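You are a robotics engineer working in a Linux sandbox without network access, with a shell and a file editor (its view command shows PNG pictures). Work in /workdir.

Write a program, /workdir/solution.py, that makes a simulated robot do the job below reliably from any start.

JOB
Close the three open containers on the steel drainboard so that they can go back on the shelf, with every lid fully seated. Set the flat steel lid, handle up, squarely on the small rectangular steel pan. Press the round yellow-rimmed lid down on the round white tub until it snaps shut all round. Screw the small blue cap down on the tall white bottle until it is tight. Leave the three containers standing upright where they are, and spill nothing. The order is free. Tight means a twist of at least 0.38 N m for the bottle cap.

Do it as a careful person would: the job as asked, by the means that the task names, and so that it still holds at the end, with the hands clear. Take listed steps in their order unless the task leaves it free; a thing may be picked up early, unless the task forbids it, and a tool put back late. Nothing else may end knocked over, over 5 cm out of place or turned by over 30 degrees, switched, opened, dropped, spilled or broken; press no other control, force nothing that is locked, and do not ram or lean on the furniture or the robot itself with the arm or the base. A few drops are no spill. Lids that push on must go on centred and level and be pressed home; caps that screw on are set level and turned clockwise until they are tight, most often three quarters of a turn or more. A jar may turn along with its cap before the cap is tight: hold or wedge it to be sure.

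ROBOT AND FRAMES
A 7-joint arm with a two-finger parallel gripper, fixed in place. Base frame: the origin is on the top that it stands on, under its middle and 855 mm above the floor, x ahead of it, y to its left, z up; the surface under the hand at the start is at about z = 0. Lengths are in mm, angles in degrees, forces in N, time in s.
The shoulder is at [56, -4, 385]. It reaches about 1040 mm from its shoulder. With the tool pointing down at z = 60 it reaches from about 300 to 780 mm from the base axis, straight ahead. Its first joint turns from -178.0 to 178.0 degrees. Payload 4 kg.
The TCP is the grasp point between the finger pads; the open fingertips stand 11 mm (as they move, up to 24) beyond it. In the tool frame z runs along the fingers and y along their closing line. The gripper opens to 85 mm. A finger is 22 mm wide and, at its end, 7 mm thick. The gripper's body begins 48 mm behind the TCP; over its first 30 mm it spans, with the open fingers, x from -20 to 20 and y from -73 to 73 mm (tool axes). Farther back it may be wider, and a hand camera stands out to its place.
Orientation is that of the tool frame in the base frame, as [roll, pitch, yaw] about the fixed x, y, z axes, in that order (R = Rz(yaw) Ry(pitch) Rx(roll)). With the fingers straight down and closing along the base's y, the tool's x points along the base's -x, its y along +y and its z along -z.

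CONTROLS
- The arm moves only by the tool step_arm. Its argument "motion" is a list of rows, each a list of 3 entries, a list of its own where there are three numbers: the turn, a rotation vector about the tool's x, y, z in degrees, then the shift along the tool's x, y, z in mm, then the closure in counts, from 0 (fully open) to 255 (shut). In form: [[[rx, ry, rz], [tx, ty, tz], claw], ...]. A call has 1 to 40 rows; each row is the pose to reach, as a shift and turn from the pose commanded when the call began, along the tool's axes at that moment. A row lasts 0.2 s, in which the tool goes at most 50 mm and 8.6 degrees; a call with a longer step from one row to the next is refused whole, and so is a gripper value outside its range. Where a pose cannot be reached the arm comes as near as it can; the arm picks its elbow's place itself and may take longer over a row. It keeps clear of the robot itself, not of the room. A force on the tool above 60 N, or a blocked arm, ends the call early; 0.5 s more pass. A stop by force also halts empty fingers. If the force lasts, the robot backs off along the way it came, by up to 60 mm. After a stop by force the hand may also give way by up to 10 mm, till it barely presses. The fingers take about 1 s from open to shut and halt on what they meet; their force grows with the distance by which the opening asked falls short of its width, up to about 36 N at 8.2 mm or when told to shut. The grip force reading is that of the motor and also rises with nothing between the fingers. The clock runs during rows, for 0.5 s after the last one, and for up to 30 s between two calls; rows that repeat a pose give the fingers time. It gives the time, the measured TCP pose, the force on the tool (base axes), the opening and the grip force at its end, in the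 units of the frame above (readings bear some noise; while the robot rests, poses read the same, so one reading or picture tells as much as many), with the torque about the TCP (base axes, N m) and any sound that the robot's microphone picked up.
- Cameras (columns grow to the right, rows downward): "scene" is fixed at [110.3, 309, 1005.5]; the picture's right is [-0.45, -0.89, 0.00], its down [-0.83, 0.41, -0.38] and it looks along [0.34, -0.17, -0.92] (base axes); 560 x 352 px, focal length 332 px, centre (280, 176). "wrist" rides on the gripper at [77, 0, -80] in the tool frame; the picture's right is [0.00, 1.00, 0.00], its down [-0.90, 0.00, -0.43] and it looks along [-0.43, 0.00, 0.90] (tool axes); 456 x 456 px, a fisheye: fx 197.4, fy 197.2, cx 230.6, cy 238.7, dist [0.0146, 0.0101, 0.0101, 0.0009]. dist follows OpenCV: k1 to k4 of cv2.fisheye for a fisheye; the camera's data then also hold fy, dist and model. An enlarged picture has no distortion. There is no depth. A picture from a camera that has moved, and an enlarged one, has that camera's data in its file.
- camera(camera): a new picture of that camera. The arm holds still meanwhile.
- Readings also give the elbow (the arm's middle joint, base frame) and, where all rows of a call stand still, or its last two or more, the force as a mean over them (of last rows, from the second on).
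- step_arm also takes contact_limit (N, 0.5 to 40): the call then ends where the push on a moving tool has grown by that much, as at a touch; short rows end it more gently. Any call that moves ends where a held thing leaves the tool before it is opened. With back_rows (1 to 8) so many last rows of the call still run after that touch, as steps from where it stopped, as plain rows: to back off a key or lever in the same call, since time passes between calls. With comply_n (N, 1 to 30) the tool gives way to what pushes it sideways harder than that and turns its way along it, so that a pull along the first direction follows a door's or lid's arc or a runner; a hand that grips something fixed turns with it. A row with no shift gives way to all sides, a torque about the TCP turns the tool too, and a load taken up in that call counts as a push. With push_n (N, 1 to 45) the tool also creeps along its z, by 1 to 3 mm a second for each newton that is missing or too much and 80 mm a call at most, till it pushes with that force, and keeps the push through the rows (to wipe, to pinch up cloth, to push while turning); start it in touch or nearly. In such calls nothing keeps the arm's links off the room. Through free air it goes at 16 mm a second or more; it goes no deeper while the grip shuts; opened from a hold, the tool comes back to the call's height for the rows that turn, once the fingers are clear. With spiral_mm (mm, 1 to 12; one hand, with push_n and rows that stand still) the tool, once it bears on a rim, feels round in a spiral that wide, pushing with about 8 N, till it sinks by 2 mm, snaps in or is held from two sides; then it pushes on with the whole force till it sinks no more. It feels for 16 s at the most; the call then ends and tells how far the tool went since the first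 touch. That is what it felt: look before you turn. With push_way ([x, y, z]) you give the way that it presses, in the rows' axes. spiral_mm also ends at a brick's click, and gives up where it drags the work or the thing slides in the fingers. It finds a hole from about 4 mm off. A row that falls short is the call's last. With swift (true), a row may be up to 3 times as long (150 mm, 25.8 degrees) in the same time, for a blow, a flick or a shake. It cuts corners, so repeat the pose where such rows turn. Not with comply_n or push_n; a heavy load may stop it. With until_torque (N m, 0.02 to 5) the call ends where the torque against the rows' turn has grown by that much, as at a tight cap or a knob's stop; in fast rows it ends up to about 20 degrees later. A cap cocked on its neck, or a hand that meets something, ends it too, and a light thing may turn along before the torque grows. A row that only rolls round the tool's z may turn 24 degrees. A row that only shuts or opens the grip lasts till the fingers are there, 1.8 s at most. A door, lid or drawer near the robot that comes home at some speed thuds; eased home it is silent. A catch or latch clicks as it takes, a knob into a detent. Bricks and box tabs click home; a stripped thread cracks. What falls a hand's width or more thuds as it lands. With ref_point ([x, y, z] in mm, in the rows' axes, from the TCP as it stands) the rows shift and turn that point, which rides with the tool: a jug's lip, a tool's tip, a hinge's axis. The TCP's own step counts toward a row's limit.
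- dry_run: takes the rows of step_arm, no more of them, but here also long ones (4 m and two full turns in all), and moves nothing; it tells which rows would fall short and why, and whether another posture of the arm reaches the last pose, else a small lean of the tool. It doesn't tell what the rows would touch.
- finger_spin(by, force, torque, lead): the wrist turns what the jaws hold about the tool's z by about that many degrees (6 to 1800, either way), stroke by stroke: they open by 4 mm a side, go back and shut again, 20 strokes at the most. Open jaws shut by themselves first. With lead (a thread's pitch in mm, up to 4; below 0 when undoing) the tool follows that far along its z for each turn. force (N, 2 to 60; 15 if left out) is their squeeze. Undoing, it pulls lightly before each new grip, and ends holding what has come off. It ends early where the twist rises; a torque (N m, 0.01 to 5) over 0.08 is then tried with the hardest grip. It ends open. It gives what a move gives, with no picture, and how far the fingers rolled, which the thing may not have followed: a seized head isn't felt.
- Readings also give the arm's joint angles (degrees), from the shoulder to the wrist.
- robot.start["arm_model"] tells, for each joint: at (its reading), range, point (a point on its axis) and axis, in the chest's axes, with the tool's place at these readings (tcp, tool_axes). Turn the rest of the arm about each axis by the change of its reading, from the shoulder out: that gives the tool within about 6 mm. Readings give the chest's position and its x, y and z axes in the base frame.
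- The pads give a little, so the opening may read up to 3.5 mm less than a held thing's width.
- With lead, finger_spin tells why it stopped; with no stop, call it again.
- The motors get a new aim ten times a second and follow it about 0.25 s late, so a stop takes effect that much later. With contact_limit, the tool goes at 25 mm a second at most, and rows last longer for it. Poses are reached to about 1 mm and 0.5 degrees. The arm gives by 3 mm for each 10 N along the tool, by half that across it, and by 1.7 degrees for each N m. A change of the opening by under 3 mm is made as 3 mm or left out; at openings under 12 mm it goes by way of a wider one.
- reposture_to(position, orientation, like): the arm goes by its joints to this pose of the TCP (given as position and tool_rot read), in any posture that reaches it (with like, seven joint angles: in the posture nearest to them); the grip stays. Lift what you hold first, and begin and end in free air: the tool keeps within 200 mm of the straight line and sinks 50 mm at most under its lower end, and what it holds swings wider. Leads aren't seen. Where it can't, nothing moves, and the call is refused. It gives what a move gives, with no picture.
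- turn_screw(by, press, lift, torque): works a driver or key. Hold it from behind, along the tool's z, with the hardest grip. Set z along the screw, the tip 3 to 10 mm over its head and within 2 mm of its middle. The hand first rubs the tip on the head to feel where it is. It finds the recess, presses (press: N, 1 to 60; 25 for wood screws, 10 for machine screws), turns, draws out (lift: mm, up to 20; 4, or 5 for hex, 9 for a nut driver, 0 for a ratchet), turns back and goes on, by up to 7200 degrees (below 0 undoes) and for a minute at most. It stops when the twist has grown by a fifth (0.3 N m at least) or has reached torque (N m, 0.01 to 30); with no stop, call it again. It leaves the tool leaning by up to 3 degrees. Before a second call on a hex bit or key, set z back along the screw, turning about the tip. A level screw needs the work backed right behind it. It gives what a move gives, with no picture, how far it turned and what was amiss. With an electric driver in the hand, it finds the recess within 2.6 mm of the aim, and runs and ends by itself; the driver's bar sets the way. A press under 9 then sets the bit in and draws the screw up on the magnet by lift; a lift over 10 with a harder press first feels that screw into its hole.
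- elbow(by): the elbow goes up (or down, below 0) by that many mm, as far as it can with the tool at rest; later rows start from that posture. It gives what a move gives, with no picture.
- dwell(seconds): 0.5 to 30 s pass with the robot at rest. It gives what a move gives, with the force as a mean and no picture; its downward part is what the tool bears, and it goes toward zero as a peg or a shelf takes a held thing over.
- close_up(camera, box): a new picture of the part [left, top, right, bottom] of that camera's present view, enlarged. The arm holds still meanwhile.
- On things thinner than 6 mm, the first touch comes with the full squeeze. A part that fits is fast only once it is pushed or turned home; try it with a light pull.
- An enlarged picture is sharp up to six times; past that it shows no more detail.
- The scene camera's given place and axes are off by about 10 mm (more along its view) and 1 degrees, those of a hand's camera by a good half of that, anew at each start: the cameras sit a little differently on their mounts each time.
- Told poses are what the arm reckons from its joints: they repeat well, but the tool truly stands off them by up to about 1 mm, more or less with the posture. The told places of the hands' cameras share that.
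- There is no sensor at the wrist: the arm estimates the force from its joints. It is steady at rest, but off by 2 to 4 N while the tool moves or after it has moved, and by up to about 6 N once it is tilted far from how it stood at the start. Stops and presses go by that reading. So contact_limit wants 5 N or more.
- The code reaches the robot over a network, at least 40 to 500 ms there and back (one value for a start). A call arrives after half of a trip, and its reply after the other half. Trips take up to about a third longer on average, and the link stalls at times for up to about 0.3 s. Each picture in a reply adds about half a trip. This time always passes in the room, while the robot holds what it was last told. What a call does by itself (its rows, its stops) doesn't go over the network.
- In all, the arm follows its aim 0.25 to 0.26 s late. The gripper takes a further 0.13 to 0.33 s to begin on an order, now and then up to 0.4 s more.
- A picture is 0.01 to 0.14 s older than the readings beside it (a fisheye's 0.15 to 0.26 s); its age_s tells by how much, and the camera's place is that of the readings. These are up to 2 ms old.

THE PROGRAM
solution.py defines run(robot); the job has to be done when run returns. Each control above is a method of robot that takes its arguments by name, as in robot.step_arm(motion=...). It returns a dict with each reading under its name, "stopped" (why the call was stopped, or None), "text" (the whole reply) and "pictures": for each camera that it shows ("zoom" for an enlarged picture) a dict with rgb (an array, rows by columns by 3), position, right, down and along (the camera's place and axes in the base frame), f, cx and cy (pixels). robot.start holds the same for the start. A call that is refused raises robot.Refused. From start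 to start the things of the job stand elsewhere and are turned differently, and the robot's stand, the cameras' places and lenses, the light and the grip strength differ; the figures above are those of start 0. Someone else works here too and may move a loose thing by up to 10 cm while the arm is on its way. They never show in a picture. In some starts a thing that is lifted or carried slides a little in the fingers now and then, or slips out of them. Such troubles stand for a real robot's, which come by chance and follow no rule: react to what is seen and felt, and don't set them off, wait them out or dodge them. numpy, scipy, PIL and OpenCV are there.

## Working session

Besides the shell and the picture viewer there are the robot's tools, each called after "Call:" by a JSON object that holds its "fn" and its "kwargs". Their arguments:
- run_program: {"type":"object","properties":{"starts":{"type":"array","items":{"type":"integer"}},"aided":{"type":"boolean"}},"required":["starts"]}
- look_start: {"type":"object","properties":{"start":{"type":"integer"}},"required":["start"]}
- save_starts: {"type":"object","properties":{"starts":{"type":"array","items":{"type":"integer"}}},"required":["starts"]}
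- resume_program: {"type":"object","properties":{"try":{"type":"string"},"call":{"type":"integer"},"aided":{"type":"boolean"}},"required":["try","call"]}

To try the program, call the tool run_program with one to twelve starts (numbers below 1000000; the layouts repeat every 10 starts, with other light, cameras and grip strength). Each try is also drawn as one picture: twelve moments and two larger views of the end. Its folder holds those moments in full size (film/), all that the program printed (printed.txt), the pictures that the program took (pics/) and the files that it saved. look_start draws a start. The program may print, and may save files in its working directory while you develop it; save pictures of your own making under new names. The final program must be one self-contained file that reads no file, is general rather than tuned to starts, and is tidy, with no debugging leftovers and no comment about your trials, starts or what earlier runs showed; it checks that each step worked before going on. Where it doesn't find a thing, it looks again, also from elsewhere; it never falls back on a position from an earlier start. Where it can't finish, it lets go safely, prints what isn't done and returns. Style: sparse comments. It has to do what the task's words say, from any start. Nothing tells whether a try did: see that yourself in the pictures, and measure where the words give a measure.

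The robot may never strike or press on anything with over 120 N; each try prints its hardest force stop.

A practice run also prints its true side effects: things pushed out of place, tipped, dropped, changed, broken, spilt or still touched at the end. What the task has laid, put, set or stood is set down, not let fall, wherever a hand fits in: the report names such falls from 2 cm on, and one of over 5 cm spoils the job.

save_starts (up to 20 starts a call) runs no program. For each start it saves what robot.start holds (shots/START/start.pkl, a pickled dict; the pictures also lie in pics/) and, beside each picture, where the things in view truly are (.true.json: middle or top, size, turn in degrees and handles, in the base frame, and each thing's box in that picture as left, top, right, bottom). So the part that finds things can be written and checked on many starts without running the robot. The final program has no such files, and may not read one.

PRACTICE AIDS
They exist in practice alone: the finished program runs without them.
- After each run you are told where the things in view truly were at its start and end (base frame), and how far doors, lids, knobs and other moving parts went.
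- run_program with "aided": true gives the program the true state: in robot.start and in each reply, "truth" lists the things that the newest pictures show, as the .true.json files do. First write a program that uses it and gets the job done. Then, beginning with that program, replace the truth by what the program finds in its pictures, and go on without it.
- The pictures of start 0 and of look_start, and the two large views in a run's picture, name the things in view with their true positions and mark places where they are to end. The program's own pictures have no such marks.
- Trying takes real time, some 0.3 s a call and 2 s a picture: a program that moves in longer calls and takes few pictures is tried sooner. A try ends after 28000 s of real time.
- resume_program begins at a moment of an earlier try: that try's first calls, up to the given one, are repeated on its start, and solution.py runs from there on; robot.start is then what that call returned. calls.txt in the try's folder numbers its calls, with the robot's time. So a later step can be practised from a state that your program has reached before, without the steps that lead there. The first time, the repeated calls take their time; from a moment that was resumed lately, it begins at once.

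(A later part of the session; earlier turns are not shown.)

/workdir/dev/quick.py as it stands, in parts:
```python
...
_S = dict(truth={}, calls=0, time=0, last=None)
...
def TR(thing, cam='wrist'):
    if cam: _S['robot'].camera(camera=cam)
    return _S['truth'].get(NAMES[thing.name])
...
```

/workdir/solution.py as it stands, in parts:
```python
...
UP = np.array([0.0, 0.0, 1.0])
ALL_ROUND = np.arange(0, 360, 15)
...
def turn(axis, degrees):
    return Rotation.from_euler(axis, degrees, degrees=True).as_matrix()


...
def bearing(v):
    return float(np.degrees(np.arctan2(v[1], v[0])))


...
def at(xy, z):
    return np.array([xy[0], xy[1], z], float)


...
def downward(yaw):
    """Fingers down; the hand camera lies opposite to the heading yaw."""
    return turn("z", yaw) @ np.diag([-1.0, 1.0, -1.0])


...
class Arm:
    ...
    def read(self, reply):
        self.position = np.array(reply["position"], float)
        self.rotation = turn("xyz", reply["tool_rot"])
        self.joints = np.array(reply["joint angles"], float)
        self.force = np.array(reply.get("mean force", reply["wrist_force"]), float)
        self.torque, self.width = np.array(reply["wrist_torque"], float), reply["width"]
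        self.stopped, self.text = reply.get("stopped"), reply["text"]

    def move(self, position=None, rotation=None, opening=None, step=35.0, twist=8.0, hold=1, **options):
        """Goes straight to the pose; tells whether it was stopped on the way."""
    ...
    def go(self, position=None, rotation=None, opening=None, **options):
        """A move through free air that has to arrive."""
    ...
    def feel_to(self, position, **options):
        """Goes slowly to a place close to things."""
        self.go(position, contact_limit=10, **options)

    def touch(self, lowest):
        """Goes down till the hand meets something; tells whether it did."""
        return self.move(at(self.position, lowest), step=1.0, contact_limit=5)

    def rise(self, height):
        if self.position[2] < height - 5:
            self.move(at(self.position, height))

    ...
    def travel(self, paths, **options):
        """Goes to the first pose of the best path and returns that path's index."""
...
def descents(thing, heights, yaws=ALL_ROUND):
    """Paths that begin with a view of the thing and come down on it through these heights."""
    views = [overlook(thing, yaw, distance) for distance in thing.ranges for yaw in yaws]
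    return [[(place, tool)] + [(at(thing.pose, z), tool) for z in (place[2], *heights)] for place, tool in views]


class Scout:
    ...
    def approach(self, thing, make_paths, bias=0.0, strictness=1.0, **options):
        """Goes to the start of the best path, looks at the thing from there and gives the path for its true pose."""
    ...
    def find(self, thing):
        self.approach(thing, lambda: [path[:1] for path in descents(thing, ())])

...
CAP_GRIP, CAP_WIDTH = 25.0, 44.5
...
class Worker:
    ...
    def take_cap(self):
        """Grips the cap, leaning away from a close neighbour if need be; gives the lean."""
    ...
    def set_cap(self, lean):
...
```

Call:
{"fn": "run_program", "kwargs": {"starts": [2,3,4,5,7,9], "aided": true}}

```text
start 2: the program ran to its end; ended at 174 s after 114 calls; force stops 0; side effects: none; picture: runs/026_start2/film.png
truly, at the start (base frame, mm): steel pan lid middle [244.0, 455.0, 18.0], turned -101.0 degrees; sixth size steel pan middle [564.0, 412.0, 33.0], turned 114.0 degrees; soda crystals tub middle [445.0, 181.0, 54.0], turned 57.0 degrees; pot detergent bottle middle [581.0, 68.0, 119.0], turned -91.0 degrees; bottle cap middle [280.0, 230.0, 9.0], turned -90.0 degrees
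truly, at the end (base frame, mm): steel pan lid middle [244.0, 455.0, 18.0], turned -101.0 degrees; sixth size steel pan middle [564.0, 412.0, 33.0], turned 114.0 degrees; soda crystals tub middle [445.0, 181.0, 54.0], turned 57.0 degrees; pot detergent bottle middle [582.0, 67.0, 119.0], turned -164.0 degrees; bottle cap middle [582.0, 67.0, 232.0], turned -102.0 degrees; lid middle [400.0, 29.0, 5.0], turned -90.0 degrees; left mixer hot tap middle [635.0, -280.0, 158.0], turned to 0.0 degrees (shut 0.0, open 120.0); left swing spout middle [573.0, -332.0, 201.0], turned to -38.0 degrees (shut -70.0, open 70.0)
truly, parts that move: left mixer hot tap turns from 0 (shut) to 120 (open) degrees: 0 at the start, 0 to 0 on the way, 0 at the end; left swing spout turns from -70 (shut) to 70 (open) degrees: -38 at the start, -38 to -38 on the way, -38 at the end
grip 25.8 44.9 turned 0 bot -91 [580.0, 67.0] cap -139 [580.0, 67.0, 235.0] w 44.9 hand 105
p12 ([0.05], 3.6) [ 0.   1.6 10.6] [ 0.4 -0.1 -1.3] turned 115 bot -91 [580.0, 67.0] cap 106 [580.0, 67.0, 234.0] w 44.9 hand -10
p12 ([0.09], 3.6) [-0.3  1.8 10.9] [ 0.9  0.2 -1.8] turned 229 bot -93 [581.0, 67.0] cap -10 [581.0, 67.0, 233.0] w 44.9 hand -10
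pushed 29.669999999999998 [  1.6   0.9 -10.2] [-3.7 -0.6 23.8]
eased [  0.1   0.4 -10.7] [-1.6 -0.7 28.9]
eased [  0.1   0.4 -11.2] [ 0.7  0.2 28.9]
more [ -0.2   0.5 -20.3] [-1.2  1.1 23.9]
B ([0.3], 1.2) [-0.8 -1.1 20.3] [  0.2   0.8 -20.5] turned 230 bot -140 [581.0, 68.0] cap -58 [581.0, 68.0, 233.0] w 44.4 hand 57
B2 ([0.2], 1.2) [ 1.5  1.4 19.4] [  1.   -0.6 -20.5] turned 229 bot -163 [582.0, 67.0] cap -80 [582.0, 67.0, 233.0] w 44.4 hand 34
relieved [ -2.   -0.7 -20.1] [4.5 1.1 3.2]
touch [580.4  66.  265.2] [2.2 0.8 2.9] turned 229 bot -164 [581.0, 66.0] cap -81 [581.0, 66.0, 233.0] w 0.0 hand 105
pushed [4.6 0.7 0. ] [-4.1  0.5 36.8]
eased [ 1.9  0.7 -0.3] [-5.4 -0.2 44.1]
eased [ 0.1  0.2 -0.7] [-3.4 -0.2 43.7]
A44 ([-0.02, -0.08, 0.22, 0.1], 3.4) [-0.1 -0.9 42.6] [ 2.  0. -1.] turned 250 bot -164 [582.0, 66.0] cap -102 [582.0, 66.0, 232.0] w 0.0 hand 65
more [ 2.2  0.  -1. ] [-2.7 -0.8 47.7]
A52 ([0.17, 0.21, 0.06, 0.21], 3.6) [ 3.4 -4.3 47.5] [ 5.8 -3.4 -0.6] turned 250 bot -164 [582.0, 67.0] cap -102 [582.0, 67.0, 232.0] w 0.0 hand 25
up turned 250 bot -164 [582.0, 67.0] cap -102 [582.0, 67.0, 232.0] w 0.0 hand 25
calls 114 time 173.8

start 3: the program ran to its end; ended at 197 s after 123 calls; force stops 0; side effects: none; picture: runs/026_start3/film.png
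truly, at the start (base frame, mm): steel pan lid middle [197.0, 435.0, 18.0], turned -126.0 degrees; sixth size steel pan middle [535.0, 425.0, 33.0], turned 176.0 degrees; soda crystals tub middle [428.0, 129.0, 54.0], turned 135.0 degrees; pot detergent bottle middle [558.0, -62.0, 119.0], turned -177.0 degrees
truly, at the end (base frame, mm): steel pan lid middle [197.0, 435.0, 18.0], turned -126.0 degrees; sixth size steel pan middle [535.0, 425.0, 33.0], turned 176.0 degrees; soda crystals tub middle [489.0, 152.0, 54.0], turned 134.0 degrees; pot detergent bottle middle [555.0, -65.0, 119.0], turned 155.0 degrees; bottle cap middle [555.0, -65.0, 232.0], turned -98.0 degrees; left mixer hot tap middle [635.0, -280.0, 158.0], turned to 0.0 degrees (shut 0.0, open 120.0); left swing spout middle [573.0, -332.0, 201.0], turned to -38.0 degrees (shut -70.0, open 70.0); lid middle [437.0, -20.0, 5.0], turned -90.0 degrees
truly, parts that move: left swing spout turns from -70 (shut) to 70 (open) degrees: -38 at the start, -38 to -38 on the way, -38 at the end; left mixer hot tap turns from 0 (shut) to 120 (open) degrees: 0 at the start, 0 to 0 on the way, 0 at the end; left mixer cold tap turns from 0 (shut) to 120 (open) degrees: 0 at the start, 0 to 0 on the way, 0 at the end
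grip 35.3 44.8 turned 0 bot -177 [558.0, -63.0] cap -165 [558.0, -63.0, 235.0] w 44.8 hand 30
p12 ([0.11], 3.7) [-1.5 -0.2 11.8] [ 0.2 -0.9 -1.2] turned 115 bot -177 [558.0, -63.0] cap 80 [558.0, -63.0, 234.0] w 44.8 hand -85
p12 ([0.0], 3.7) [-2.7 -0.1 10.5] [ 0.3 -0.9 -1.7] turned 229 bot -178 [559.0, -63.0] cap -35 [559.0, -63.0, 233.0] w 44.5 hand -85
pushed 40.59499999999999 [2.9 0.2 0. ] [-7.8 -0.5 34.6]
eased [ 0.1  0.  -0.3] [-6.5 -0.3 40.2]
eased [-0.2  0.  -0.3] [-0.7  0.2 40.1]
more [-0.3  0.  -3.9] [-0.9 -0.5 44.6]
B ([0.53], 1.3) [ 0.4 -0.3 32.2] [-0.4 -0.4 -8.9] turned 264 bot 177 [558.0, -63.0] cap -75 [558.0, -63.0, 232.0] w 44.5 hand -17
B2 ([0.33], 1.3) [-0.2 -1.7 31.7] [ -1.6  -1.9 -10.2] turned 265 bot 157 [557.0, -65.0] cap -96 [557.0, -65.0, 232.0] w 44.5 hand -40
relieved [-5.2 -1.2 -9.9] [ 2.8 -1.6  4.3]
touch [554.6 -65.2 265.2] [-0.5 -0.5  0. ] turned 265 bot 156 [554.0, -65.0] cap -97 [555.0, -65.0, 232.0] w 0.0 hand 30
pushed [ 4.2 -0.7 -0.2] [-6.8  0.2 36.8]
eased [ 0.1  0.1 -1. ] [-6.1  0.8 43. ]
eased [-0.2  0.2 -1.1] [-2.4 -1.1 43.5]
A44 ([0.26, 0.2, 0.15, 0.34], 3.7) [-0.7 -4.2 43.5] [ 0.7 -3.2 -0.7] turned 265 bot 156 [555.0, -65.0] cap -97 [555.0, -65.0, 232.0] w 0.0 hand -9
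more [ 0.7 -3.2 -0.7] [-2.  -3.9 50.7]
A52 ([0.26, 0.36, 0.18, 0.36], 3.8) [-3.6 -6.2 49.6] [-0.7 -5.9 -0.8] turned 265 bot 155 [555.0, -65.0] cap -98 [555.0, -64.0, 232.0] w 0.0 hand -49
up turned 265 bot 155 [555.0, -65.0] cap -98 [555.0, -65.0, 232.0] w 0.0 hand -50
calls 123 time 196.9

start 4: the program ran to its end; ended at 159 s after 110 calls; force stops 0; side effects: none; picture: runs/026_start4/film.png
truly, at the start (base frame, mm): steel pan lid middle [180.0, 363.0, 18.0], turned 3.0 degrees; sixth size steel pan middle [450.0, 437.0, 33.0], turned -117.0 degrees; soda crystals tub middle [418.0, 172.0, 54.0], turned -2.0 degrees; pot detergent bottle middle [550.0, 43.0, 119.0], turned -61.0 degrees
truly, at the end (base frame, mm): steel pan lid middle [180.0, 363.0, 18.0], turned 3.0 degrees; sixth size steel pan middle [450.0, 437.0, 33.0], turned -117.0 degrees; soda crystals tub middle [418.0, 172.0, 54.0], turned -2.0 degrees; pot detergent bottle middle [550.0, 41.0, 119.0], turned -109.0 degrees; bottle cap middle [550.0, 41.0, 232.0], turned -108.0 degrees; lid middle [400.0, 9.0, 5.0], turned -90.0 degrees; left mixer hot tap middle [635.0, -280.0, 158.0], turned to 0.0 degrees (shut 0.0, open 120.0); left swing spout middle [573.0, -332.0, 201.0], turned to -38.0 degrees (shut -70.0, open 70.0)
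truly, parts that move: left mixer hot tap turns from 0 (shut) to 120 (open) degrees: 0 at the start, 0 to 0 on the way, 0 at the end; left swing spout turns from -70 (shut) to 70 (open) degrees: -38 at the start, -38 to -38 on the way, -38 at the end
grip 29.5 44.9 turned 0 bot -61 [549.0, 42.0] cap -170 [549.0, 42.0, 235.0] w 44.9 hand 30
p12 ([0.0], 3.6) [-1.4 -0.3 10.5] [ 0.2  0.1 -0.9] turned 115 bot -61 [550.0, 42.0] cap 75 [550.0, 42.0, 234.0] w 44.9 hand -85
p12 ([-0.04], 3.6) [-2.2  0.3 13.3] [ 0.3  0.5 -1.8] turned 228 bot -62 [550.0, 43.0] cap -39 [550.0, 43.0, 233.0] w 44.5 hand -85
pushed 33.925 [ 2.5  1.3 -8.7] [-3.5 -0.8 27.2]
eased [  1.4   1.4 -12.6] [-3.5 -1.2 31.4]
eased [  1.3   1.4 -15.1] [-1.   0.  30.9]
more [  1.4   1.5 -18.8] [ 0.2 -0.3 35.3]
B ([0.31], 1.2) [ 2.4 -1.5 30.8] [  2.4  -1.  -20.1] turned 241 bot -97 [551.0, 42.0] cap -87 [551.0, 42.0, 232.0] w 44.5 hand -17
B2 ([0.31], 1.3) [-0.4 -1.3 28.3] [  1.6  -3.1 -22.6] turned 251 bot -107 [551.0, 40.0] cap -107 [551.0, 40.0, 232.0] w 44.9 hand -40
relieved [ -1.7  -2.5 -21.8] [ 3.5 -0.5  3.4]
touch [549.4  40.1 264.7] [ 1.  -0.2  0.4] turned 250 bot -108 [550.0, 40.0] cap -107 [550.0, 40.0, 232.0] w 0.0 hand 30
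pushed [4.4 0.3 0. ] [-6.2 -1.  37. ]
eased [ 0.7  0.1 -0.5] [-7.3 -1.6 43.1]
eased [-0.1 -0.1 -0.6] [-1.2  0.1 43.1]
A44 ([0.11, 0.06, 0.09, 0.04], 3.2) [ 1.8 -6.4 42.9] [ 1.2 -4.2 -0.6] turned 251 bot -108 [551.0, 40.0] cap -108 [551.0, 40.0, 232.0] w 0.0 hand -10
more [ 1.2 -4.2 -0.7] [-0.1 -6.4 48.8]
A52 ([0.11, 0.28, 0.4, 0.29], 3.2) [-3.4 -8.4 52.2] [ 0.1 -6.3 -0.5] turned 250 bot -109 [551.0, 41.0] cap -108 [551.0, 41.0, 232.0] w 0.0 hand -50
up turned 250 bot -109 [550.0, 41.0] cap -108 [550.0, 41.0, 232.0] w 0.0 hand -50
calls 109 time 158.6

start 5: the program ran to its end; ended at 193 s after 114 calls; force stops 0; side effects: none; picture: runs/026_start5/film.png
truly, at the start (base frame, mm): steel pan lid middle [205.0, 372.0, 18.0], turned 6.0 degrees; sixth size steel pan middle [433.0, 446.0, 33.0], turned 170.0 degrees; soda crystals tub middle [551.0, 271.0, 54.0], turned -6.0 degrees; pot detergent bottle middle [569.0, 41.0, 119.0], turned 168.0 degrees
truly, at the end (base frame, mm): steel pan lid middle [205.0, 372.0, 18.0], turned 6.0 degrees; sixth size steel pan middle [433.0, 446.0, 33.0], turned 170.0 degrees; soda crystals tub middle [551.0, 271.0, 54.0], turned -6.0 degrees; pot detergent bottle middle [565.0, 43.0, 119.0], turned 133.0 degrees; bottle cap middle [565.0, 43.0, 232.0], turned -100.0 degrees; lid middle [400.0, 22.0, 5.0], turned -90.0 degrees; left swing spout middle [573.0, -332.0, 201.0], turned to -38.0 degrees (shut -70.0, open 70.0)
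truly, parts that move: left mixer hot tap turns from 0 (shut) to 120 (open) degrees: 0 at the start, 0 to 0 on the way, 0 at the end; left swing spout turns from -70 (shut) to 70 (open) degrees: -38 at the start, -38 to -38 on the way, -38 at the end
grip 26.8 44.9 turned 0 bot 168 [568.0, 40.0] cap -165 [568.0, 40.0, 235.0] w 44.9 hand 15
p12 ([0.0], 3.9) [-1.2  0.7  9.4] [-0.2 -0.2 -1.6] turned 115 bot 168 [568.0, 40.0] cap 80 [568.0, 40.0, 234.0] w 44.4 hand -100
p12 ([0.04], 3.8) [-2.  -0.7 10.9] [ 0.7  0.2 -2.1] turned 229 bot 167 [569.0, 41.0] cap -35 [569.0, 41.0, 233.0] w 44.9 hand -100
pushed 30.819999999999997 [ 1.4  0.6 -0.2] [-6.4 -1.5 27.1]
eased [ 0.2  0.1 -0.6] [-2.5 -0.6 30.4]
eased [ 0.1  0.1 -0.7] [ 0.2 -0.5 30.1]
more [ 0.2  0.3 -3. ] [-0.9 -0.6 37.1]
B ([0.41], 1.7) [-0.2 -0.6 27.3] [-0.6 -0.5 -8.7] turned 259 bot 155 [568.0, 42.0] cap -77 [568.0, 42.0, 232.0] w 44.4 hand -33
B2 ([0.33], 1.6) [ 1.2  0.  22.1] [ -1.3  -1.5 -12.2] turned 261 bot 139 [568.0, 41.0] cap -95 [568.0, 41.0, 232.0] w 44.9 hand -56
relieved [ -3.9  -1.6 -12. ] [3.9 0.8 2.9]
touch [565.7  40.7 265.6] [-0.6  0.1  1.6] turned 260 bot 137 [566.0, 41.0] cap -96 [566.0, 41.0, 232.0] w 0.0 hand 15
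pushed [ 2.3  0.3 -0.6] [-7.  -0.7 37. ]
eased [ 0.1  0.2 -0.8] [-6.  -0.9 43.3]
eased [-0.3  0.1 -0.7] [ 1.4  0.2 42.9]
A44 ([0.06, 0.14, 0.3, 0.29], 4.1) [-0.3 -5.3 42.4] [-0.4 -4.1 -0.6] turned 260 bot 137 [566.0, 41.0] cap -96 [566.0, 41.0, 232.0] w 0.0 hand -25
more [-0.3 -4.3 -0.7] [-2.2 -4.3 50.9]
A52 ([0.33, 0.42, 0.19, 0.3], 4.2) [-4.6 -3.5 51.8] [-1.8 -3.4 -1. ] turned 260 bot 133 [565.0, 43.0] cap -100 [565.0, 43.0, 232.0] w 0.0 hand -64
up turned 260 bot 133 [565.0, 43.0] cap -100 [565.0, 43.0, 232.0] w 0.0 hand -65
calls 114 time 192.0

start 7: the program ran to its end; ended at 168 s after 120 calls; force stops 0; side effects: none; picture: runs/026_start7/film.png
truly, at the start (base frame, mm): steel pan lid middle [197.0, 383.0, 18.0], turned 98.0 degrees; sixth size steel pan middle [499.0, 377.0, 33.0], turned -83.0 degrees; soda crystals tub middle [519.0, 202.0, 54.0], turned 87.0 degrees; pot detergent bottle middle [543.0, 38.0, 119.0], turned 51.0 degrees
truly, at the end (base frame, mm): steel pan lid middle [197.0, 383.0, 18.0], turned 98.0 degrees; sixth size steel pan middle [499.0, 377.0, 33.0], turned -83.0 degrees; soda crystals tub middle [519.0, 202.0, 54.0], turned 87.0 degrees; pot detergent bottle middle [537.0, 36.0, 119.0], turned 35.0 degrees; bottle cap middle [537.0, 36.0, 232.0], turned -135.0 degrees; lid middle [393.0, -20.0, 5.0], turned -90.0 degrees; left mixer hot tap middle [585.0, -280.0, 158.0], turned to 0.0 degrees (shut 0.0, open 120.0); left swing spout middle [523.0, -332.0, 201.0], turned to -38.0 degrees (shut -70.0, open 70.0)
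truly, parts that move: left swing spout turns from -70 (shut) to 70 (open) degrees: -38 at the start, -38 to -38 on the way, -38 at the end; left mixer hot tap turns from 0 (shut) to 120 (open) degrees: 0 at the start, 0 to 0 on the way, 0 at the end
grip 36.1 44.5 turned 0 bot 51 [543.0, 38.0] cap 150 [543.0, 38.0, 235.0] w 44.5 hand -30
p12 ([0.04], 3.6) [-0.1 -0.6 13.1] [ 0.6  0.3 -1.3] turned 114 bot 51 [543.0, 38.0] cap 36 [543.0, 38.0, 234.0] w 44.5 hand -145
p12 ([-0.08], 3.6) [-1.   0.7 11.5] [ 0.3  0.  -1.8] turned 229 bot 51 [543.0, 38.0] cap -79 [543.0, 38.0, 233.0] w 44.7 hand -145
pushed 41.515 [ 2.1  0.7 -0.4] [-6.1 -3.9 35.8]
eased [ 0.3  0.3 -0.7] [-5.2 -0.9 40.9]
eased [ 0.   0.2 -0.9] [ 0.  -0.6 40.6]
more [ 0.5 -0.1 -4.1] [-2.7 -1.6 47.3]
B ([0.69], 1.2) [ 2.5 -0.3 32.4] [  0.3   0.3 -11.1] turned 266 bot 49 [543.0, 38.0] cap -118 [543.0, 38.0, 232.0] w 44.7 hand -76
B2 ([0.6], 1.0) [ 2.1  1.9 30.1] [ -1.2   1.2 -14.1] turned 270 bot 37 [541.0, 39.0] cap -134 [541.0, 39.0, 232.0] w 44.7 hand -100
relieved [ -5.8  -1.8 -14. ] [5.2 0.2 3.3]
touch [537.7  36.  265. ] [ 1.2 -1.7  3.4] turned 270 bot 36 [537.0, 36.0] cap -135 [537.0, 36.0, 232.0] w 0.0 hand -30
pushed [ 3.7  0.7 -0.4] [-6.4 -0.8 37.2]
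eased [ 0.2 -0.1 -0.6] [-4.5 -0.6 44.3]
eased [-0.2 -0.1 -0.7] [ 0.  -0.1 43.4]
A44 ([0.24, 0.29, 0.3, 0.31], 3.1) [-0.5 -3.  41.3] [ 0.  -0.7 -0.7] turned 270 bot 36 [537.0, 36.0] cap -135 [537.0, 36.0, 232.0] w 0.0 hand -70
more [ 0.1 -0.9 -0.8] [-2.4 -3.  48.8]
A52 ([0.28, 0.26, 0.26, 0.27], 3.2) [ 2.9 -2.  48.9] [ 4.  -0.9 -0.8] turned 270 bot 36 [537.0, 36.0] cap -135 [537.0, 36.0, 232.0] w 0.0 hand -109
up turned 269 bot 35 [537.0, 36.0] cap -135 [537.0, 36.0, 232.0] w 0.0 hand -110
calls 120 time 168.1

start 9: the program ran to its end; ended at 199 s after 122 calls; force stops 0; side effects: none; picture: runs/026_start9/film.png
truly, at the start (base frame, mm): steel pan lid middle [385.0, 153.0, 18.0], turned 69.0 degrees; sixth size steel pan middle [559.0, -30.0, 33.0], turned 20.0 degrees; soda crystals tub middle [383.0, -192.0, 54.0], turned 167.0 degrees; pot detergent bottle middle [291.0, -390.0, 119.0], turned -92.0 degrees; left swing spout middle [100.0, -640.0, 201.0], turned to -38.0 degrees (shut -70.0, open 70.0); left mixer hot tap middle [180.0, -647.0, 158.0], turned to 0.0 degrees (shut 0.0, open 120.0); lid middle [224.0, -271.0, 5.0], turned -135.0 degrees
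truly, at the end (base frame, mm): steel pan lid middle [385.0, 153.0, 18.0], turned 69.0 degrees; sixth size steel pan middle [559.0, -30.0, 33.0], turned 20.0 degrees; soda crystals tub middle [383.0, -192.0, 54.0], turned 167.0 degrees; pot detergent bottle middle [291.0, -387.0, 119.0], turned -128.0 degrees; bottle cap middle [291.0, -387.0, 232.0], turned -83.0 degrees; lid middle [224.0, -271.0, 5.0], turned -135.0 degrees; left mixer hot tap middle [180.0, -647.0, 158.0], turned to 0.0 degrees (shut 0.0, open 120.0); left swing spout middle [100.0, -640.0, 201.0], turned to -38.0 degrees (shut -70.0, open 70.0)
truly, parts that move: left swing spout turns from -70 (shut) to 70 (open) degrees: -38 at the start, -38 to -38 on the way, -38 at the end; left mixer hot tap turns from 0 (shut) to 120 (open) degrees: 0 at the start, 0 to 0 on the way, 0 at the end
grip 24.1 44.4 turned 0 bot -92 [291.0, -390.0] cap -150 [291.0, -390.0, 235.0] w 44.4 hand -150
p12 ([0.1], 3.7) [ 0.4  1.2 11.2] [-0.4 -0.8 -1.6] turned 115 bot -92 [291.0, -390.0] cap 95 [291.0, -390.0, 234.0] w 44.4 hand 95
p12 ([-0.02], 3.7) [ 3.2  2.5 13.1] [-0.5 -1.2 -3. ] turned 230 bot -92 [292.0, -391.0] cap -20 [291.0, -391.0, 233.0] w 44.8 hand 95
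pushed 27.715 [ 0.5 -0.5 -0.5] [-2.6  3.7 25.1]
eased [ 0.3 -0.3 -0.6] [-0.7  2.2 27.1]
eased [ 0.3 -0.2 -0.8] [-0.5 -0.5 27.4]
more [ 0.4 -0.2 -4.7] [-1.2 -0.2 31.7]
B ([0.42], 1.3) [-0.9  0.1 22.7] [-0.1  0.4 -9.2] turned 257 bot -108 [291.0, -389.0] cap -63 [291.0, -389.0, 232.0] w 44.4 hand 162
B2 ([0.37], 1.4) [ 1.5 -0.2 18.7] [ -0.1   0.7 -11.5] turned 257 bot -127 [291.0, -388.0] cap -82 [291.0, -388.0, 232.0] w 44.8 hand 139
relieved [ -1.2   2.1 -11.4] [ 2.6 -2.8  2.7]
touch [ 290.8 -387.2  265.5] [1.2 0.6 1.1] turned 256 bot -128 [291.0, -387.0] cap -82 [291.0, -387.0, 232.0] w 0.0 hand -150
pushed [ 2.3 -4.1  0.1] [-1.2  5.8 37.5]
eased [ 0.8 -0.9 -0.2] [-2.9  6.1 43.7]
eased [ 0.2  0.1 -0.6] [-1.3  1.3 42.9]
A44 ([0.26, 0.22, 0.27, 0.34], 3.7) [ 1.7 -3.2 44.2] [ 0.7 -2.9 -0.6] turned 257 bot -128 [291.0, -388.0] cap -83 [291.0, -387.0, 232.0] w 0.0 hand 170
more [ 0.7 -2.9 -0.7] [ 1.4 -2.6 49.9]
A52 ([0.33, 0.44, 0.22, 0.17], 3.7) [-0.4 -8.5 50.8] [-2.1 -5.9 -0.6] turned 257 bot -128 [291.0, -387.0] cap -83 [291.0, -386.0, 232.0] w 0.0 hand 130
up turned 257 bot -128 [291.0, -387.0] cap -83 [291.0, -387.0, 232.0] w 0.0 hand 130
calls 122 time 198.5
```

```bash
cd /workdir; cat > dev/x4.py <<'EOF'
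def experiment(w, robot):
    arm, cap, bottle = w.arm, w.cap, w.bottle
    w.scout.find(bottle); w.set_cap(w.take_cap())
    height = cap.foot + CAP_GRIP - 2
    def paths():
        return [path + [(path[-1][0], path[-1][1] @ turn("z", a)) for a in (60, 120)] for path in descents(cap, (height + 30, height))]
    path = w.scout.approach(cap, paths, skip=[cap, bottle])
    arm.go(*path[1]); arm.go(*path[2], step=15)
    arm.feel_to(path[3][0], rotation=path[3][1]); arm.move(opening=0, hold=2); G = _S['last']['grasp_force']; print('grip', G, arm.width)
    axis, tool = arm.position, arm.rotation
    arm.move(hold=4, push_n=10); arm.move(rotation=tool @ turn('z', 115), push_n=10, twist=20); arm.move(hold=4, push_n=1); arm.move(opening=60)
    for z, yaw in ((248, 0), (248, 90), (254, 0), (258, 0), (243, 0), (254, 90), (248, 45)):
        b = TR(bottle)['centre']; arm.go(at(b, z), tool @ turn('z', yaw), twist=20); arm.move(opening=0, hold=2)
        top = arm.position; out = []; total = 0
        for d in (9, 3, 3, 2, 2, 2, 2, 2, 2, 2, 2):
            arm.move(arm.position + at(arm.force / 2.5 * (total > 0), -d), step=1.5, hold=2); total += d
            out.append(f"{arm.force[2]:.0f}/{top[2] - arm.position[2]:.1f}")
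            if top[2] - arm.position[2] > 7 or arm.force[2] > 50: break
        print(z, round(bearing(arm.rotation[:, 0])), 'G', _S['last']['grasp_force'], arm.width, ' '.join(out), arm.force)
        arm.move(arm.position + (total - (top[2] - arm.position[2])) * UP, step=5, hold=0); arm.move(opening=60)
    arm.rise(320)
EOF
cat src/*.py dev/quick.py dev/x4.py > solution.py
```

```text
(no output)
```

Call:
{"fn": "run_program", "kwargs": {"starts": [2,4,5,9,12,14], "aided": true}}

```text
start 2: the program ran to its end; ended at 156 s after 103 calls; force stops 0; side effects: none; picture: runs/027_start2/film.png
truly, at the start (base frame, mm): steel pan lid middle [244.0, 455.0, 18.0], turned -101.0 degrees; sixth size steel pan middle [564.0, 412.0, 33.0], turned 114.0 degrees; soda crystals tub middle [445.0, 181.0, 54.0], turned 57.0 degrees; pot detergent bottle middle [581.0, 68.0, 119.0], turned -91.0 degrees; bottle cap middle [280.0, 230.0, 9.0], turned -90.0 degrees
truly, at the end (base frame, mm): steel pan lid middle [244.0, 455.0, 18.0], turned -101.0 degrees; sixth size steel pan middle [564.0, 412.0, 33.0], turned 114.0 degrees; soda crystals tub middle [445.0, 181.0, 54.0], turned 57.0 degrees; pot detergent bottle middle [579.0, 68.0, 119.0], turned -92.0 degrees; bottle cap middle [579.0, 68.0, 234.0], turned 125.0 degrees; lid middle [400.0, 29.0, 5.0], turned -90.0 degrees
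truly, parts that move: left mixer hot tap turns from 0 (shut) to 120 (open) degrees: 0 at the start, 0 to 0 on the way, 0 at the end; left swing spout turns from -70 (shut) to 70 (open) degrees: -38 at the start, -38 to -38 on the way, -38 at the end
grip 26.3 44.4
248 60 G 25.3 44.9 17/0.0 21/0.0 25/0.3 27/0.4 25/4.8 27/5.2 27/7.3 [-1.7 -0.3 26.8]
248 -30 G 24.9 43.9 18/0.1 23/0.2 27/0.4 30/0.9 31/2.5 30/4.9 30/7.0 30/9.3 [-0.6 -0.1 29.7]
Traceback (most recent call last):
  File "solution.py", line 1239, in run
    _S['robot'] = robot = _Proxy(robot); w = Worker(robot); w.scout.survey(); experiment(w, robot)
                                                                              ~~~~~~~~~~^^^^^^^^^^
  File "solution.py", line 1254, in experiment
    b = TR(bottle)['centre']; arm.go(at(b, z), tool @ turn('z', yaw), twist=20); arm.move(opening=0, hold=2)
                              ~~~~~~^^^^^^^^^^^^^^^^^^^^^^^^^^^^^^^^^^^^^^^^^^^
  File "solution.py", line 516, in go
    if self.move(position, rotation, opening, **options):
       ~~~~~~~~~^^^^^^^^^^^^^^^^^^^^^^^^^^^^^^^^^^^^^^^^
  File "solution.py", line 507, in move
    self.read(self.robot.step_arm(motion=rows, **options))
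              ~~~~~~~~~~~~~~~~~~~^^^^^^^^^^^^^^^^^^^^^^^^
  File "solution.py", line 1209, in call
    r = getattr(s.robot, name)(**k); _S['calls'] += 1; s.note(r); _S['last'] = r
Refused: row 1 steps farther than a row can; nothing moved
calls 102 time 155.8

start 4: the program ran to its end; ended at 155 s after 107 calls; force stops 0; side effects: none; picture: runs/027_start4/film.png
truly, at the start (base frame, mm): steel pan lid middle [180.0, 363.0, 18.0], turned 3.0 degrees; sixth size steel pan middle [450.0, 437.0, 33.0], turned -117.0 degrees; soda crystals tub middle [418.0, 172.0, 54.0], turned -2.0 degrees; pot detergent bottle middle [550.0, 43.0, 119.0], turned -61.0 degrees
truly, at the end (base frame, mm): steel pan lid middle [180.0, 363.0, 18.0], turned 3.0 degrees; sixth size steel pan middle [450.0, 437.0, 33.0], turned -117.0 degrees; soda crystals tub middle [418.0, 172.0, 54.0], turned -2.0 degrees; pot detergent bottle middle [543.0, 44.0, 119.0], turned -61.0 degrees; bottle cap middle [543.0, 44.0, 234.0], turned 73.0 degrees; lid middle [400.0, 9.0, 5.0], turned -90.0 degrees; left mixer hot tap middle [635.0, -280.0, 158.0], turned to 0.0 degrees (shut 0.0, open 120.0); left swing spout middle [573.0, -332.0, 201.0], turned to -38.0 degrees (shut -70.0, open 70.0)
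truly, parts that move: left mixer hot tap turns from 0 (shut) to 120 (open) degrees: 0 at the start, 0 to 0 on the way, 0 at the end; left swing spout turns from -70 (shut) to 70 (open) degrees: -38 at the start, -38 to -38 on the way, -38 at the end
grip 29.7 44.9
248 30 G 28.7 44.5 18/-0.1 23/-0.2 28/-0.1 31/-0.1 33/0.1 35/1.0 30/4.9 34/5.4 34/6.7 34/8.6 [-0.  -0.6 34.2]
248 -59 G 27.7 44.5 17/0.1 20/0.2 26/0.3 29/0.4 32/0.7 29/4.1 32/4.4 32/6.1 32/8.3 [ 0.1  0.5 32. ]
Traceback (most recent call last):
  File "solution.py", line 1239, in run
    _S['robot'] = robot = _Proxy(robot); w = Worker(robot); w.scout.survey(); experiment(w, robot)
                                                                              ~~~~~~~~~~^^^^^^^^^^
  File "solution.py", line 1254, in experiment
    b = TR(bottle)['centre']; arm.go(at(b, z), tool @ turn('z', yaw), twist=20); arm.move(opening=0, hold=2)
                              ~~~~~~^^^^^^^^^^^^^^^^^^^^^^^^^^^^^^^^^^^^^^^^^^^
  File "solution.py", line 516, in go
    if self.move(position, rotation, opening, **options):
       ~~~~~~~~~^^^^^^^^^^^^^^^^^^^^^^^^^^^^^^^^^^^^^^^^
  File "solution.py", line 507, in move
    self.read(self.robot.step_arm(motion=rows, **options))
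              ~~~~~~~~~~~~~~~~~~~^^^^^^^^^^^^^^^^^^^^^^^^
  File "solution.py", line 1209, in call
    r = getattr(s.robot, name)(**k); _S['calls'] += 1; s.note(r); _S['last'] = r
Refused: row 1 steps farther than a row can; nothing moved
calls 105 time 155.2

start 5: the program ran to its end; ended at 173 s after 98 calls; force stops 0; side effects: none; picture: runs/027_start5/film.png
truly, at the start (base frame, mm): steel pan lid middle [205.0, 372.0, 18.0], turned 6.0 degrees; sixth size steel pan middle [433.0, 446.0, 33.0], turned 170.0 degrees; soda crystals tub middle [551.0, 271.0, 54.0], turned -6.0 degrees; pot detergent bottle middle [569.0, 41.0, 119.0], turned 168.0 degrees
truly, at the end (base frame, mm): steel pan lid middle [205.0, 372.0, 18.0], turned 6.0 degrees; sixth size steel pan middle [433.0, 446.0, 33.0], turned 170.0 degrees; soda crystals tub middle [551.0, 271.0, 54.0], turned -6.0 degrees; pot detergent bottle middle [567.0, 41.0, 119.0], turned 167.0 degrees; bottle cap middle [567.0, 41.0, 234.0], turned 78.0 degrees; lid middle [400.0, 22.0, 5.0], turned -90.0 degrees; left swing spout middle [573.0, -332.0, 201.0], turned to -38.0 degrees (shut -70.0, open 70.0)
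truly, parts that move: left mixer hot tap turns from 0 (shut) to 120 (open) degrees: 0 at the start, 0 to 0 on the way, 0 at the end; left swing spout turns from -70 (shut) to 70 (open) degrees: -38 at the start, -38 to -38 on the way, -38 at the end
grip 26.5 44.9
248 0 G 25.6 44.4 16/0.1 21/0.3 23/0.4 27/0.4 30/0.5 33/0.6 36/0.5 38/1.6 36/4.0 37/5.4 37/7.1 [ 1.  -0.3 37.2]
248 -90 G 25.3 44.9 16/-0.2 22/-0.1 26/-0.1 29/0.0 33/0.0 32/2.8 35/2.9 31/6.8 35/7.0 34/10.4 [-1.  -0.7 33.6]
Traceback (most recent call last):
  File "solution.py", line 1239, in run
    _S['robot'] = robot = _Proxy(robot); w = Worker(robot); w.scout.survey(); experiment(w, robot)
                                                                              ~~~~~~~~~~^^^^^^^^^^
  File "solution.py", line 1254, in experiment
    b = TR(bottle)['centre']; arm.go(at(b, z), tool @ turn('z', yaw), twist=20); arm.move(opening=0, hold=2)
                              ~~~~~~^^^^^^^^^^^^^^^^^^^^^^^^^^^^^^^^^^^^^^^^^^^
  File "solution.py", line 516, in go
    if self.move(position, rotation, opening, **options):
       ~~~~~~~~~^^^^^^^^^^^^^^^^^^^^^^^^^^^^^^^^^^^^^^^^
  File "solution.py", line 507, in move
    self.read(self.robot.step_arm(motion=rows, **options))
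              ~~~~~~~~~~~~~~~~~~~^^^^^^^^^^^^^^^^^^^^^^^^
  File "solution.py", line 1209, in call
    r = getattr(s.robot, name)(**k); _S['calls'] += 1; s.note(r); _S['last'] = r
Refused: row 1 steps farther than a row can; nothing moved
calls 97 time 172.3

start 9: the program ran to its end; ended at 166 s after 96 calls; force stops 0; side effects: none; picture: runs/027_start9/film.png
truly, at the start (base frame, mm): steel pan lid middle [385.0, 153.0, 18.0], turned 69.0 degrees; sixth size steel pan middle [559.0, -30.0, 33.0], turned 20.0 degrees; soda crystals tub middle [383.0, -192.0, 54.0], turned 167.0 degrees; pot detergent bottle middle [291.0, -390.0, 119.0], turned -92.0 degrees; left swing spout middle [100.0, -640.0, 201.0], turned to -38.0 degrees (shut -70.0, open 70.0); left mixer hot tap middle [180.0, -647.0, 158.0], turned to 0.0 degrees (shut 0.0, open 120.0); lid middle [224.0, -271.0, 5.0], turned -135.0 degrees
truly, at the end (base frame, mm): steel pan lid middle [385.0, 153.0, 18.0], turned 69.0 degrees; sixth size steel pan middle [559.0, -30.0, 33.0], turned 20.0 degrees; soda crystals tub middle [383.0, -192.0, 54.0], turned 167.0 degrees; pot detergent bottle middle [289.0, -384.0, 119.0], turned -94.0 degrees; bottle cap middle [289.0, -384.0, 234.0], turned 109.0 degrees; lid middle [224.0, -271.0, 5.0], turned -135.0 degrees; left mixer hot tap middle [180.0, -647.0, 158.0], turned to 0.0 degrees (shut 0.0, open 120.0); left swing spout middle [100.0, -640.0, 201.0], turned to -38.0 degrees (shut -70.0, open 70.0)
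truly, parts that move: left swing spout turns from -70 (shut) to 70 (open) degrees: -38 at the start, -38 to -38 on the way, -38 at the end; left mixer hot tap turns from 0 (shut) to 120 (open) degrees: 0 at the start, 0 to 0 on the way, 0 at the end
grip 23.5 44.8
248 -150 G 23.1 44.4 16/0.1 21/0.2 24/0.4 28/0.6 31/1.0 29/4.1 32/4.9 33/6.9 33/8.4 [ 0.2 -0.9 32.6]
248 120 G 23.1 44.8 19/0.0 24/0.1 30/0.3 25/4.6 29/4.9 31/5.0 26/10.5 [-0.2 -3.5 25.6]
Traceback (most recent call last):
  File "solution.py", line 1239, in run
    _S['robot'] = robot = _Proxy(robot); w = Worker(robot); w.scout.survey(); experiment(w, robot)
                                                                              ~~~~~~~~~~^^^^^^^^^^
  File "solution.py", line 1254, in experiment
    b = TR(bottle)['centre']; arm.go(at(b, z), tool @ turn('z', yaw), twist=20); arm.move(opening=0, hold=2)
                              ~~~~~~^^^^^^^^^^^^^^^^^^^^^^^^^^^^^^^^^^^^^^^^^^^
  File "solution.py", line 516, in go
    if self.move(position, rotation, opening, **options):
       ~~~~~~~~~^^^^^^^^^^^^^^^^^^^^^^^^^^^^^^^^^^^^^^^^
  File "solution.py", line 507, in move
    self.read(self.robot.step_arm(motion=rows, **options))
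              ~~~~~~~~~~~~~~~~~~~^^^^^^^^^^^^^^^^^^^^^^^^
  File "solution.py", line 1209, in call
    r = getattr(s.robot, name)(**k); _S['calls'] += 1; s.note(r); _S['last'] = r
Refused: row 1 steps farther than a row can; nothing moved
calls 95 time 165.1

start 12: the program ran to its end; ended at 163 s after 90 calls; force stops 0; side effects: none; picture: runs/027_start12/film.png
truly, at the start (base frame, mm): steel pan lid middle [244.0, 455.0, 18.0], turned -101.0 degrees; sixth size steel pan middle [564.0, 412.0, 33.0], turned 114.0 degrees; soda crystals tub middle [445.0, 181.0, 54.0], turned 57.0 degrees; pot detergent bottle middle [581.0, 68.0, 119.0], turned -91.0 degrees
truly, at the end (base frame, mm): steel pan lid middle [244.0, 455.0, 18.0], turned -101.0 degrees; sixth size steel pan middle [564.0, 412.0, 33.0], turned 114.0 degrees; soda crystals tub middle [445.0, 181.0, 54.0], turned 57.0 degrees; pot detergent bottle middle [577.0, 68.0, 119.0], turned -92.0 degrees; bottle cap middle [577.0, 68.0, 234.0], turned 107.0 degrees; lid middle [400.0, 29.0, 5.0], turned -90.0 degrees; left mixer hot tap middle [635.0, -280.0, 158.0], turned to 0.0 degrees (shut 0.0, open 120.0); left swing spout middle [573.0, -332.0, 201.0], turned to -38.0 degrees (shut -70.0, open 70.0)
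truly, parts that move: left mixer hot tap turns from 0 (shut) to 120 (open) degrees: 0 at the start, 0 to 0 on the way, 0 at the end; left swing spout turns from -70 (shut) to 70 (open) degrees: -38 at the start, -38 to -38 on the way, -38 at the end
grip 25.6 44.8
248 106 G 24.7 44.4 15/0.1 20/0.2 22/0.4 25/0.6 28/0.5 31/1.4 28/4.0 29/6.1 29/8.1 [-0.1  0.7 28.5]
248 15 G 25.1 44.8 18/0.0 20/0.0 24/0.0 26/0.2 27/2.9 29/4.0 29/4.9 25/9.3 [-0.9 -0.9 25.3]
Traceback (most recent call last):
  File "solution.py", line 1239, in run
    _S['robot'] = robot = _Proxy(robot); w = Worker(robot); w.scout.survey(); experiment(w, robot)
                                                                              ~~~~~~~~~~^^^^^^^^^^
  File "solution.py", line 1254, in experiment
    b = TR(bottle)['centre']; arm.go(at(b, z), tool @ turn('z', yaw), twist=20); arm.move(opening=0, hold=2)
                              ~~~~~~^^^^^^^^^^^^^^^^^^^^^^^^^^^^^^^^^^^^^^^^^^^
  File "solution.py", line 516, in go
    if self.move(position, rotation, opening, **options):
       ~~~~~~~~~^^^^^^^^^^^^^^^^^^^^^^^^^^^^^^^^^^^^^^^^
  File "solution.py", line 507, in move
    self.read(self.robot.step_arm(motion=rows, **options))
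              ~~~~~~~~~~~~~~~~~~~^^^^^^^^^^^^^^^^^^^^^^^^
  File "solution.py", line 1209, in call
    r = getattr(s.robot, name)(**k); _S['calls'] += 1; s.note(r); _S['last'] = r
Refused: row 1 steps farther than a row can; nothing moved
calls 89 time 162.2

start 14: the program ran to its end; ended at 288 s after 159 calls; force stops 0; side effects: none; picture: runs/027_start14/film.png
truly, at the start (base frame, mm): steel pan lid middle [180.0, 363.0, 18.0], turned 3.0 degrees; sixth size steel pan middle [450.0, 437.0, 33.0], turned -117.0 degrees; soda crystals tub middle [418.0, 172.0, 54.0], turned -2.0 degrees; pot detergent bottle middle [550.0, 43.0, 119.0], turned -61.0 degrees; left swing spout middle [573.0, -332.0, 201.0], turned to -38.0 degrees (shut -70.0, open 70.0)
truly, at the end (base frame, mm): steel pan lid middle [180.0, 363.0, 18.0], turned 3.0 degrees; sixth size steel pan middle [450.0, 437.0, 33.0], turned -117.0 degrees; soda crystals tub middle [418.0, 172.0, 54.0], turned -2.0 degrees; pot detergent bottle middle [514.0, 37.0, 119.0], turned -54.0 degrees; bottle cap middle [514.0, 37.0, 234.0], turned 72.0 degrees; lid middle [400.0, 9.0, 5.0], turned -90.0 degrees; left mixer hot tap middle [635.0, -280.0, 158.0], turned to 0.0 degrees (shut 0.0, open 120.0); left swing spout middle [573.0, -332.0, 201.0], turned to -38.0 degrees (shut -70.0, open 70.0)
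truly, parts that move: left swing spout turns from -70 (shut) to 70 (open) degrees: -38 at the start, -38 to -38 on the way, -38 at the end; left mixer hot tap turns from 0 (shut) to 120 (open) degrees: 0 at the start, 0 to 0 on the way, 0 at the end; left mixer cold tap turns from 0 (shut) to 120 (open) degrees: 0 at the start, 0 to 0 on the way, 0 at the end
grip 42.2 44.4
248 60 G 41.9 45.1 17/0.3 23/0.3 27/0.3 31/0.3 34/0.2 37/0.2 40/0.2 43/0.2 46/0.4 49/0.5 47/3.6 [-0.6 -0.1 47. ]
248 -30 G 42.0 44.4 17/0.1 23/0.0 29/0.1 32/0.1 34/0.2 38/0.3 40/0.3 44/0.5 48/0.7 51/0.9 [-2.1  0.5 51.2]
254 60 G 42.0 45.1 17/0.0 22/0.0 27/-0.1 31/-0.1 33/0.0 36/0.1 39/0.1 42/0.0 44/0.1 47/0.2 50/0.4 [-0.8  0.2 50. ]
258 60 G 42.1 44.9 16/0.2 21/0.3 27/0.3 30/0.3 33/0.4 37/0.7 40/0.9 43/1.0 46/1.1 49/1.2 51/1.3 [-2.  -0.5 51.2]
243 60 G 42.5 44.9 18/0.2 23/0.1 29/0.2 31/0.2 34/0.3 38/0.3 41/0.3 44/0.4 48/0.5 51/0.7 [-2.1 -0.1 51.2]
Traceback (most recent call last):
  File "solution.py", line 1239, in run
    _S['robot'] = robot = _Proxy(robot); w = Worker(robot); w.scout.survey(); experiment(w, robot)
                                                                              ~~~~~~~~~~^^^^^^^^^^
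  File "solution.py", line 1254, in experiment
    b = TR(bottle)['centre']; arm.go(at(b, z), tool @ turn('z', yaw), twist=20); arm.move(opening=0, hold=2)
                              ~~~~~~^^^^^^^^^^^^^^^^^^^^^^^^^^^^^^^^^^^^^^^^^^^
  File "solution.py", line 516, in go
    if self.move(position, rotation, opening, **options):
       ~~~~~~~~~^^^^^^^^^^^^^^^^^^^^^^^^^^^^^^^^^^^^^^^^
  File "solution.py", line 507, in move
    self.read(self.robot.step_arm(motion=rows, **options))
              ~~~~~~~~~~~~~~~~~~~^^^^^^^^^^^^^^^^^^^^^^^^
  File "solution.py", line 1209, in call
    r = getattr(s.robot, name)(**k); _S['calls'] += 1; s.note(r); _S['last'] = r
Refused: row 1 steps farther than a row can; nothing moved
calls 158 time 287.2
```

```bash
cd /workdir; cat > dev/x5.py <<'EOF'
def experiment(w, robot):
    arm, cap, bottle = w.arm, w.cap, w.bottle
    w.scout.find(bottle); w.set_cap(w.take_cap())
    height = cap.foot + CAP_GRIP - 2
    def paths():
        return [path + [(path[-1][0], path[-1][1] @ turn("z", a)) for a in (60, 120)] for path in descents(cap, (height + 30, height))]
    path = w.scout.approach(cap, paths, skip=[cap, bottle])
    arm.go(*path[1]); arm.go(*path[2], step=15)
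    r0 = []
    def rel():
        c, b = TR(cap), TR(bottle, None); r = c['yaw'] - b['yaw']; r0.append(r)
        return f"turned {(r0[0] - r) % 360:.0f} bot {b['yaw']:.0f} {b['centre'][:2]} cap {c['yaw']:.0f} {c['centre']} w {arm.width}"
    arm.feel_to(path[3][0], rotation=path[3][1]); arm.move(opening=0, hold=2); G = _S['last']['grasp_force']; print('grip', G, arm.width, rel())
    axis, tool = arm.position, arm.rotation
    for k in range(2):
        arm.move(hold=4, push_n=12); arm.move(rotation=tool @ turn('z', 117), push_n=12, twist=20)
        arm.move(hold=4, push_n=1); arm.move(opening=60)
        if k == 0: arm.move(rotation=tool, twist=20); arm.move(opening=0, hold=2)
    print(rel()); arm.rise(330); arm.move(opening=33)
    for lean in (55, 82):
        c = at(TR(cap)['centre'], 241)
        def pose(yaw, above):
            tool = downward(yaw) @ turn('y', -lean)
            return c + above * UP - tool @ (-11, 0, 23.4), tool
        paths = [[pose(yaw, 60), pose(yaw, 12), pose(yaw, 0), pose(yaw - 20, 0), pose(yaw - 40, 0), pose(yaw - 40, 60)] for yaw in ALL_ROUND]
        i = arm.travel(paths, skip=[cap, bottle]); path, yaw = paths[i], ALL_ROUND[i]
        arm.feel_to(path[1][0]); f0 = arm.force; arm.touch(path[2][0][2] - 8); top = arm.position
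        print('lean', lean, 'yaw', yaw, 'x up', arm.rotation[2, 0].round(2), 'touch', top - path[2][0], f0, arm.torque, arm.joints)
        for d in (10, 6, None, None, None):
            f = arm.force - f0
            arm.move(arm.position + at(f / 2.5, -(d or np.clip((48 - f[2]) / 3, -3, 5))), step=3, hold=1); print('  push', arm.force - f0, arm.position - top, arm.width)
        for k in range(4):
            spin = turn('z', -10); arm.move(c + spin @ (arm.position - c), spin @ arm.rotation, hold=0)
            print('  ', arm.force - f0, arm.torque[2], rel())
        arm.move(arm.position + 70 * UP, step=8)
EOF
cat src/*.py dev/quick.py dev/x5.py > solution.py; python - <<'EOF'
exec(open('dev/lib.py').read())
print(downward(0) @ turn('y', -80))
EOF
```

```text
[[-0.17  0.    0.98]
 [ 0.    1.    0.  ]
 [-0.98  0.   -0.17]]
```

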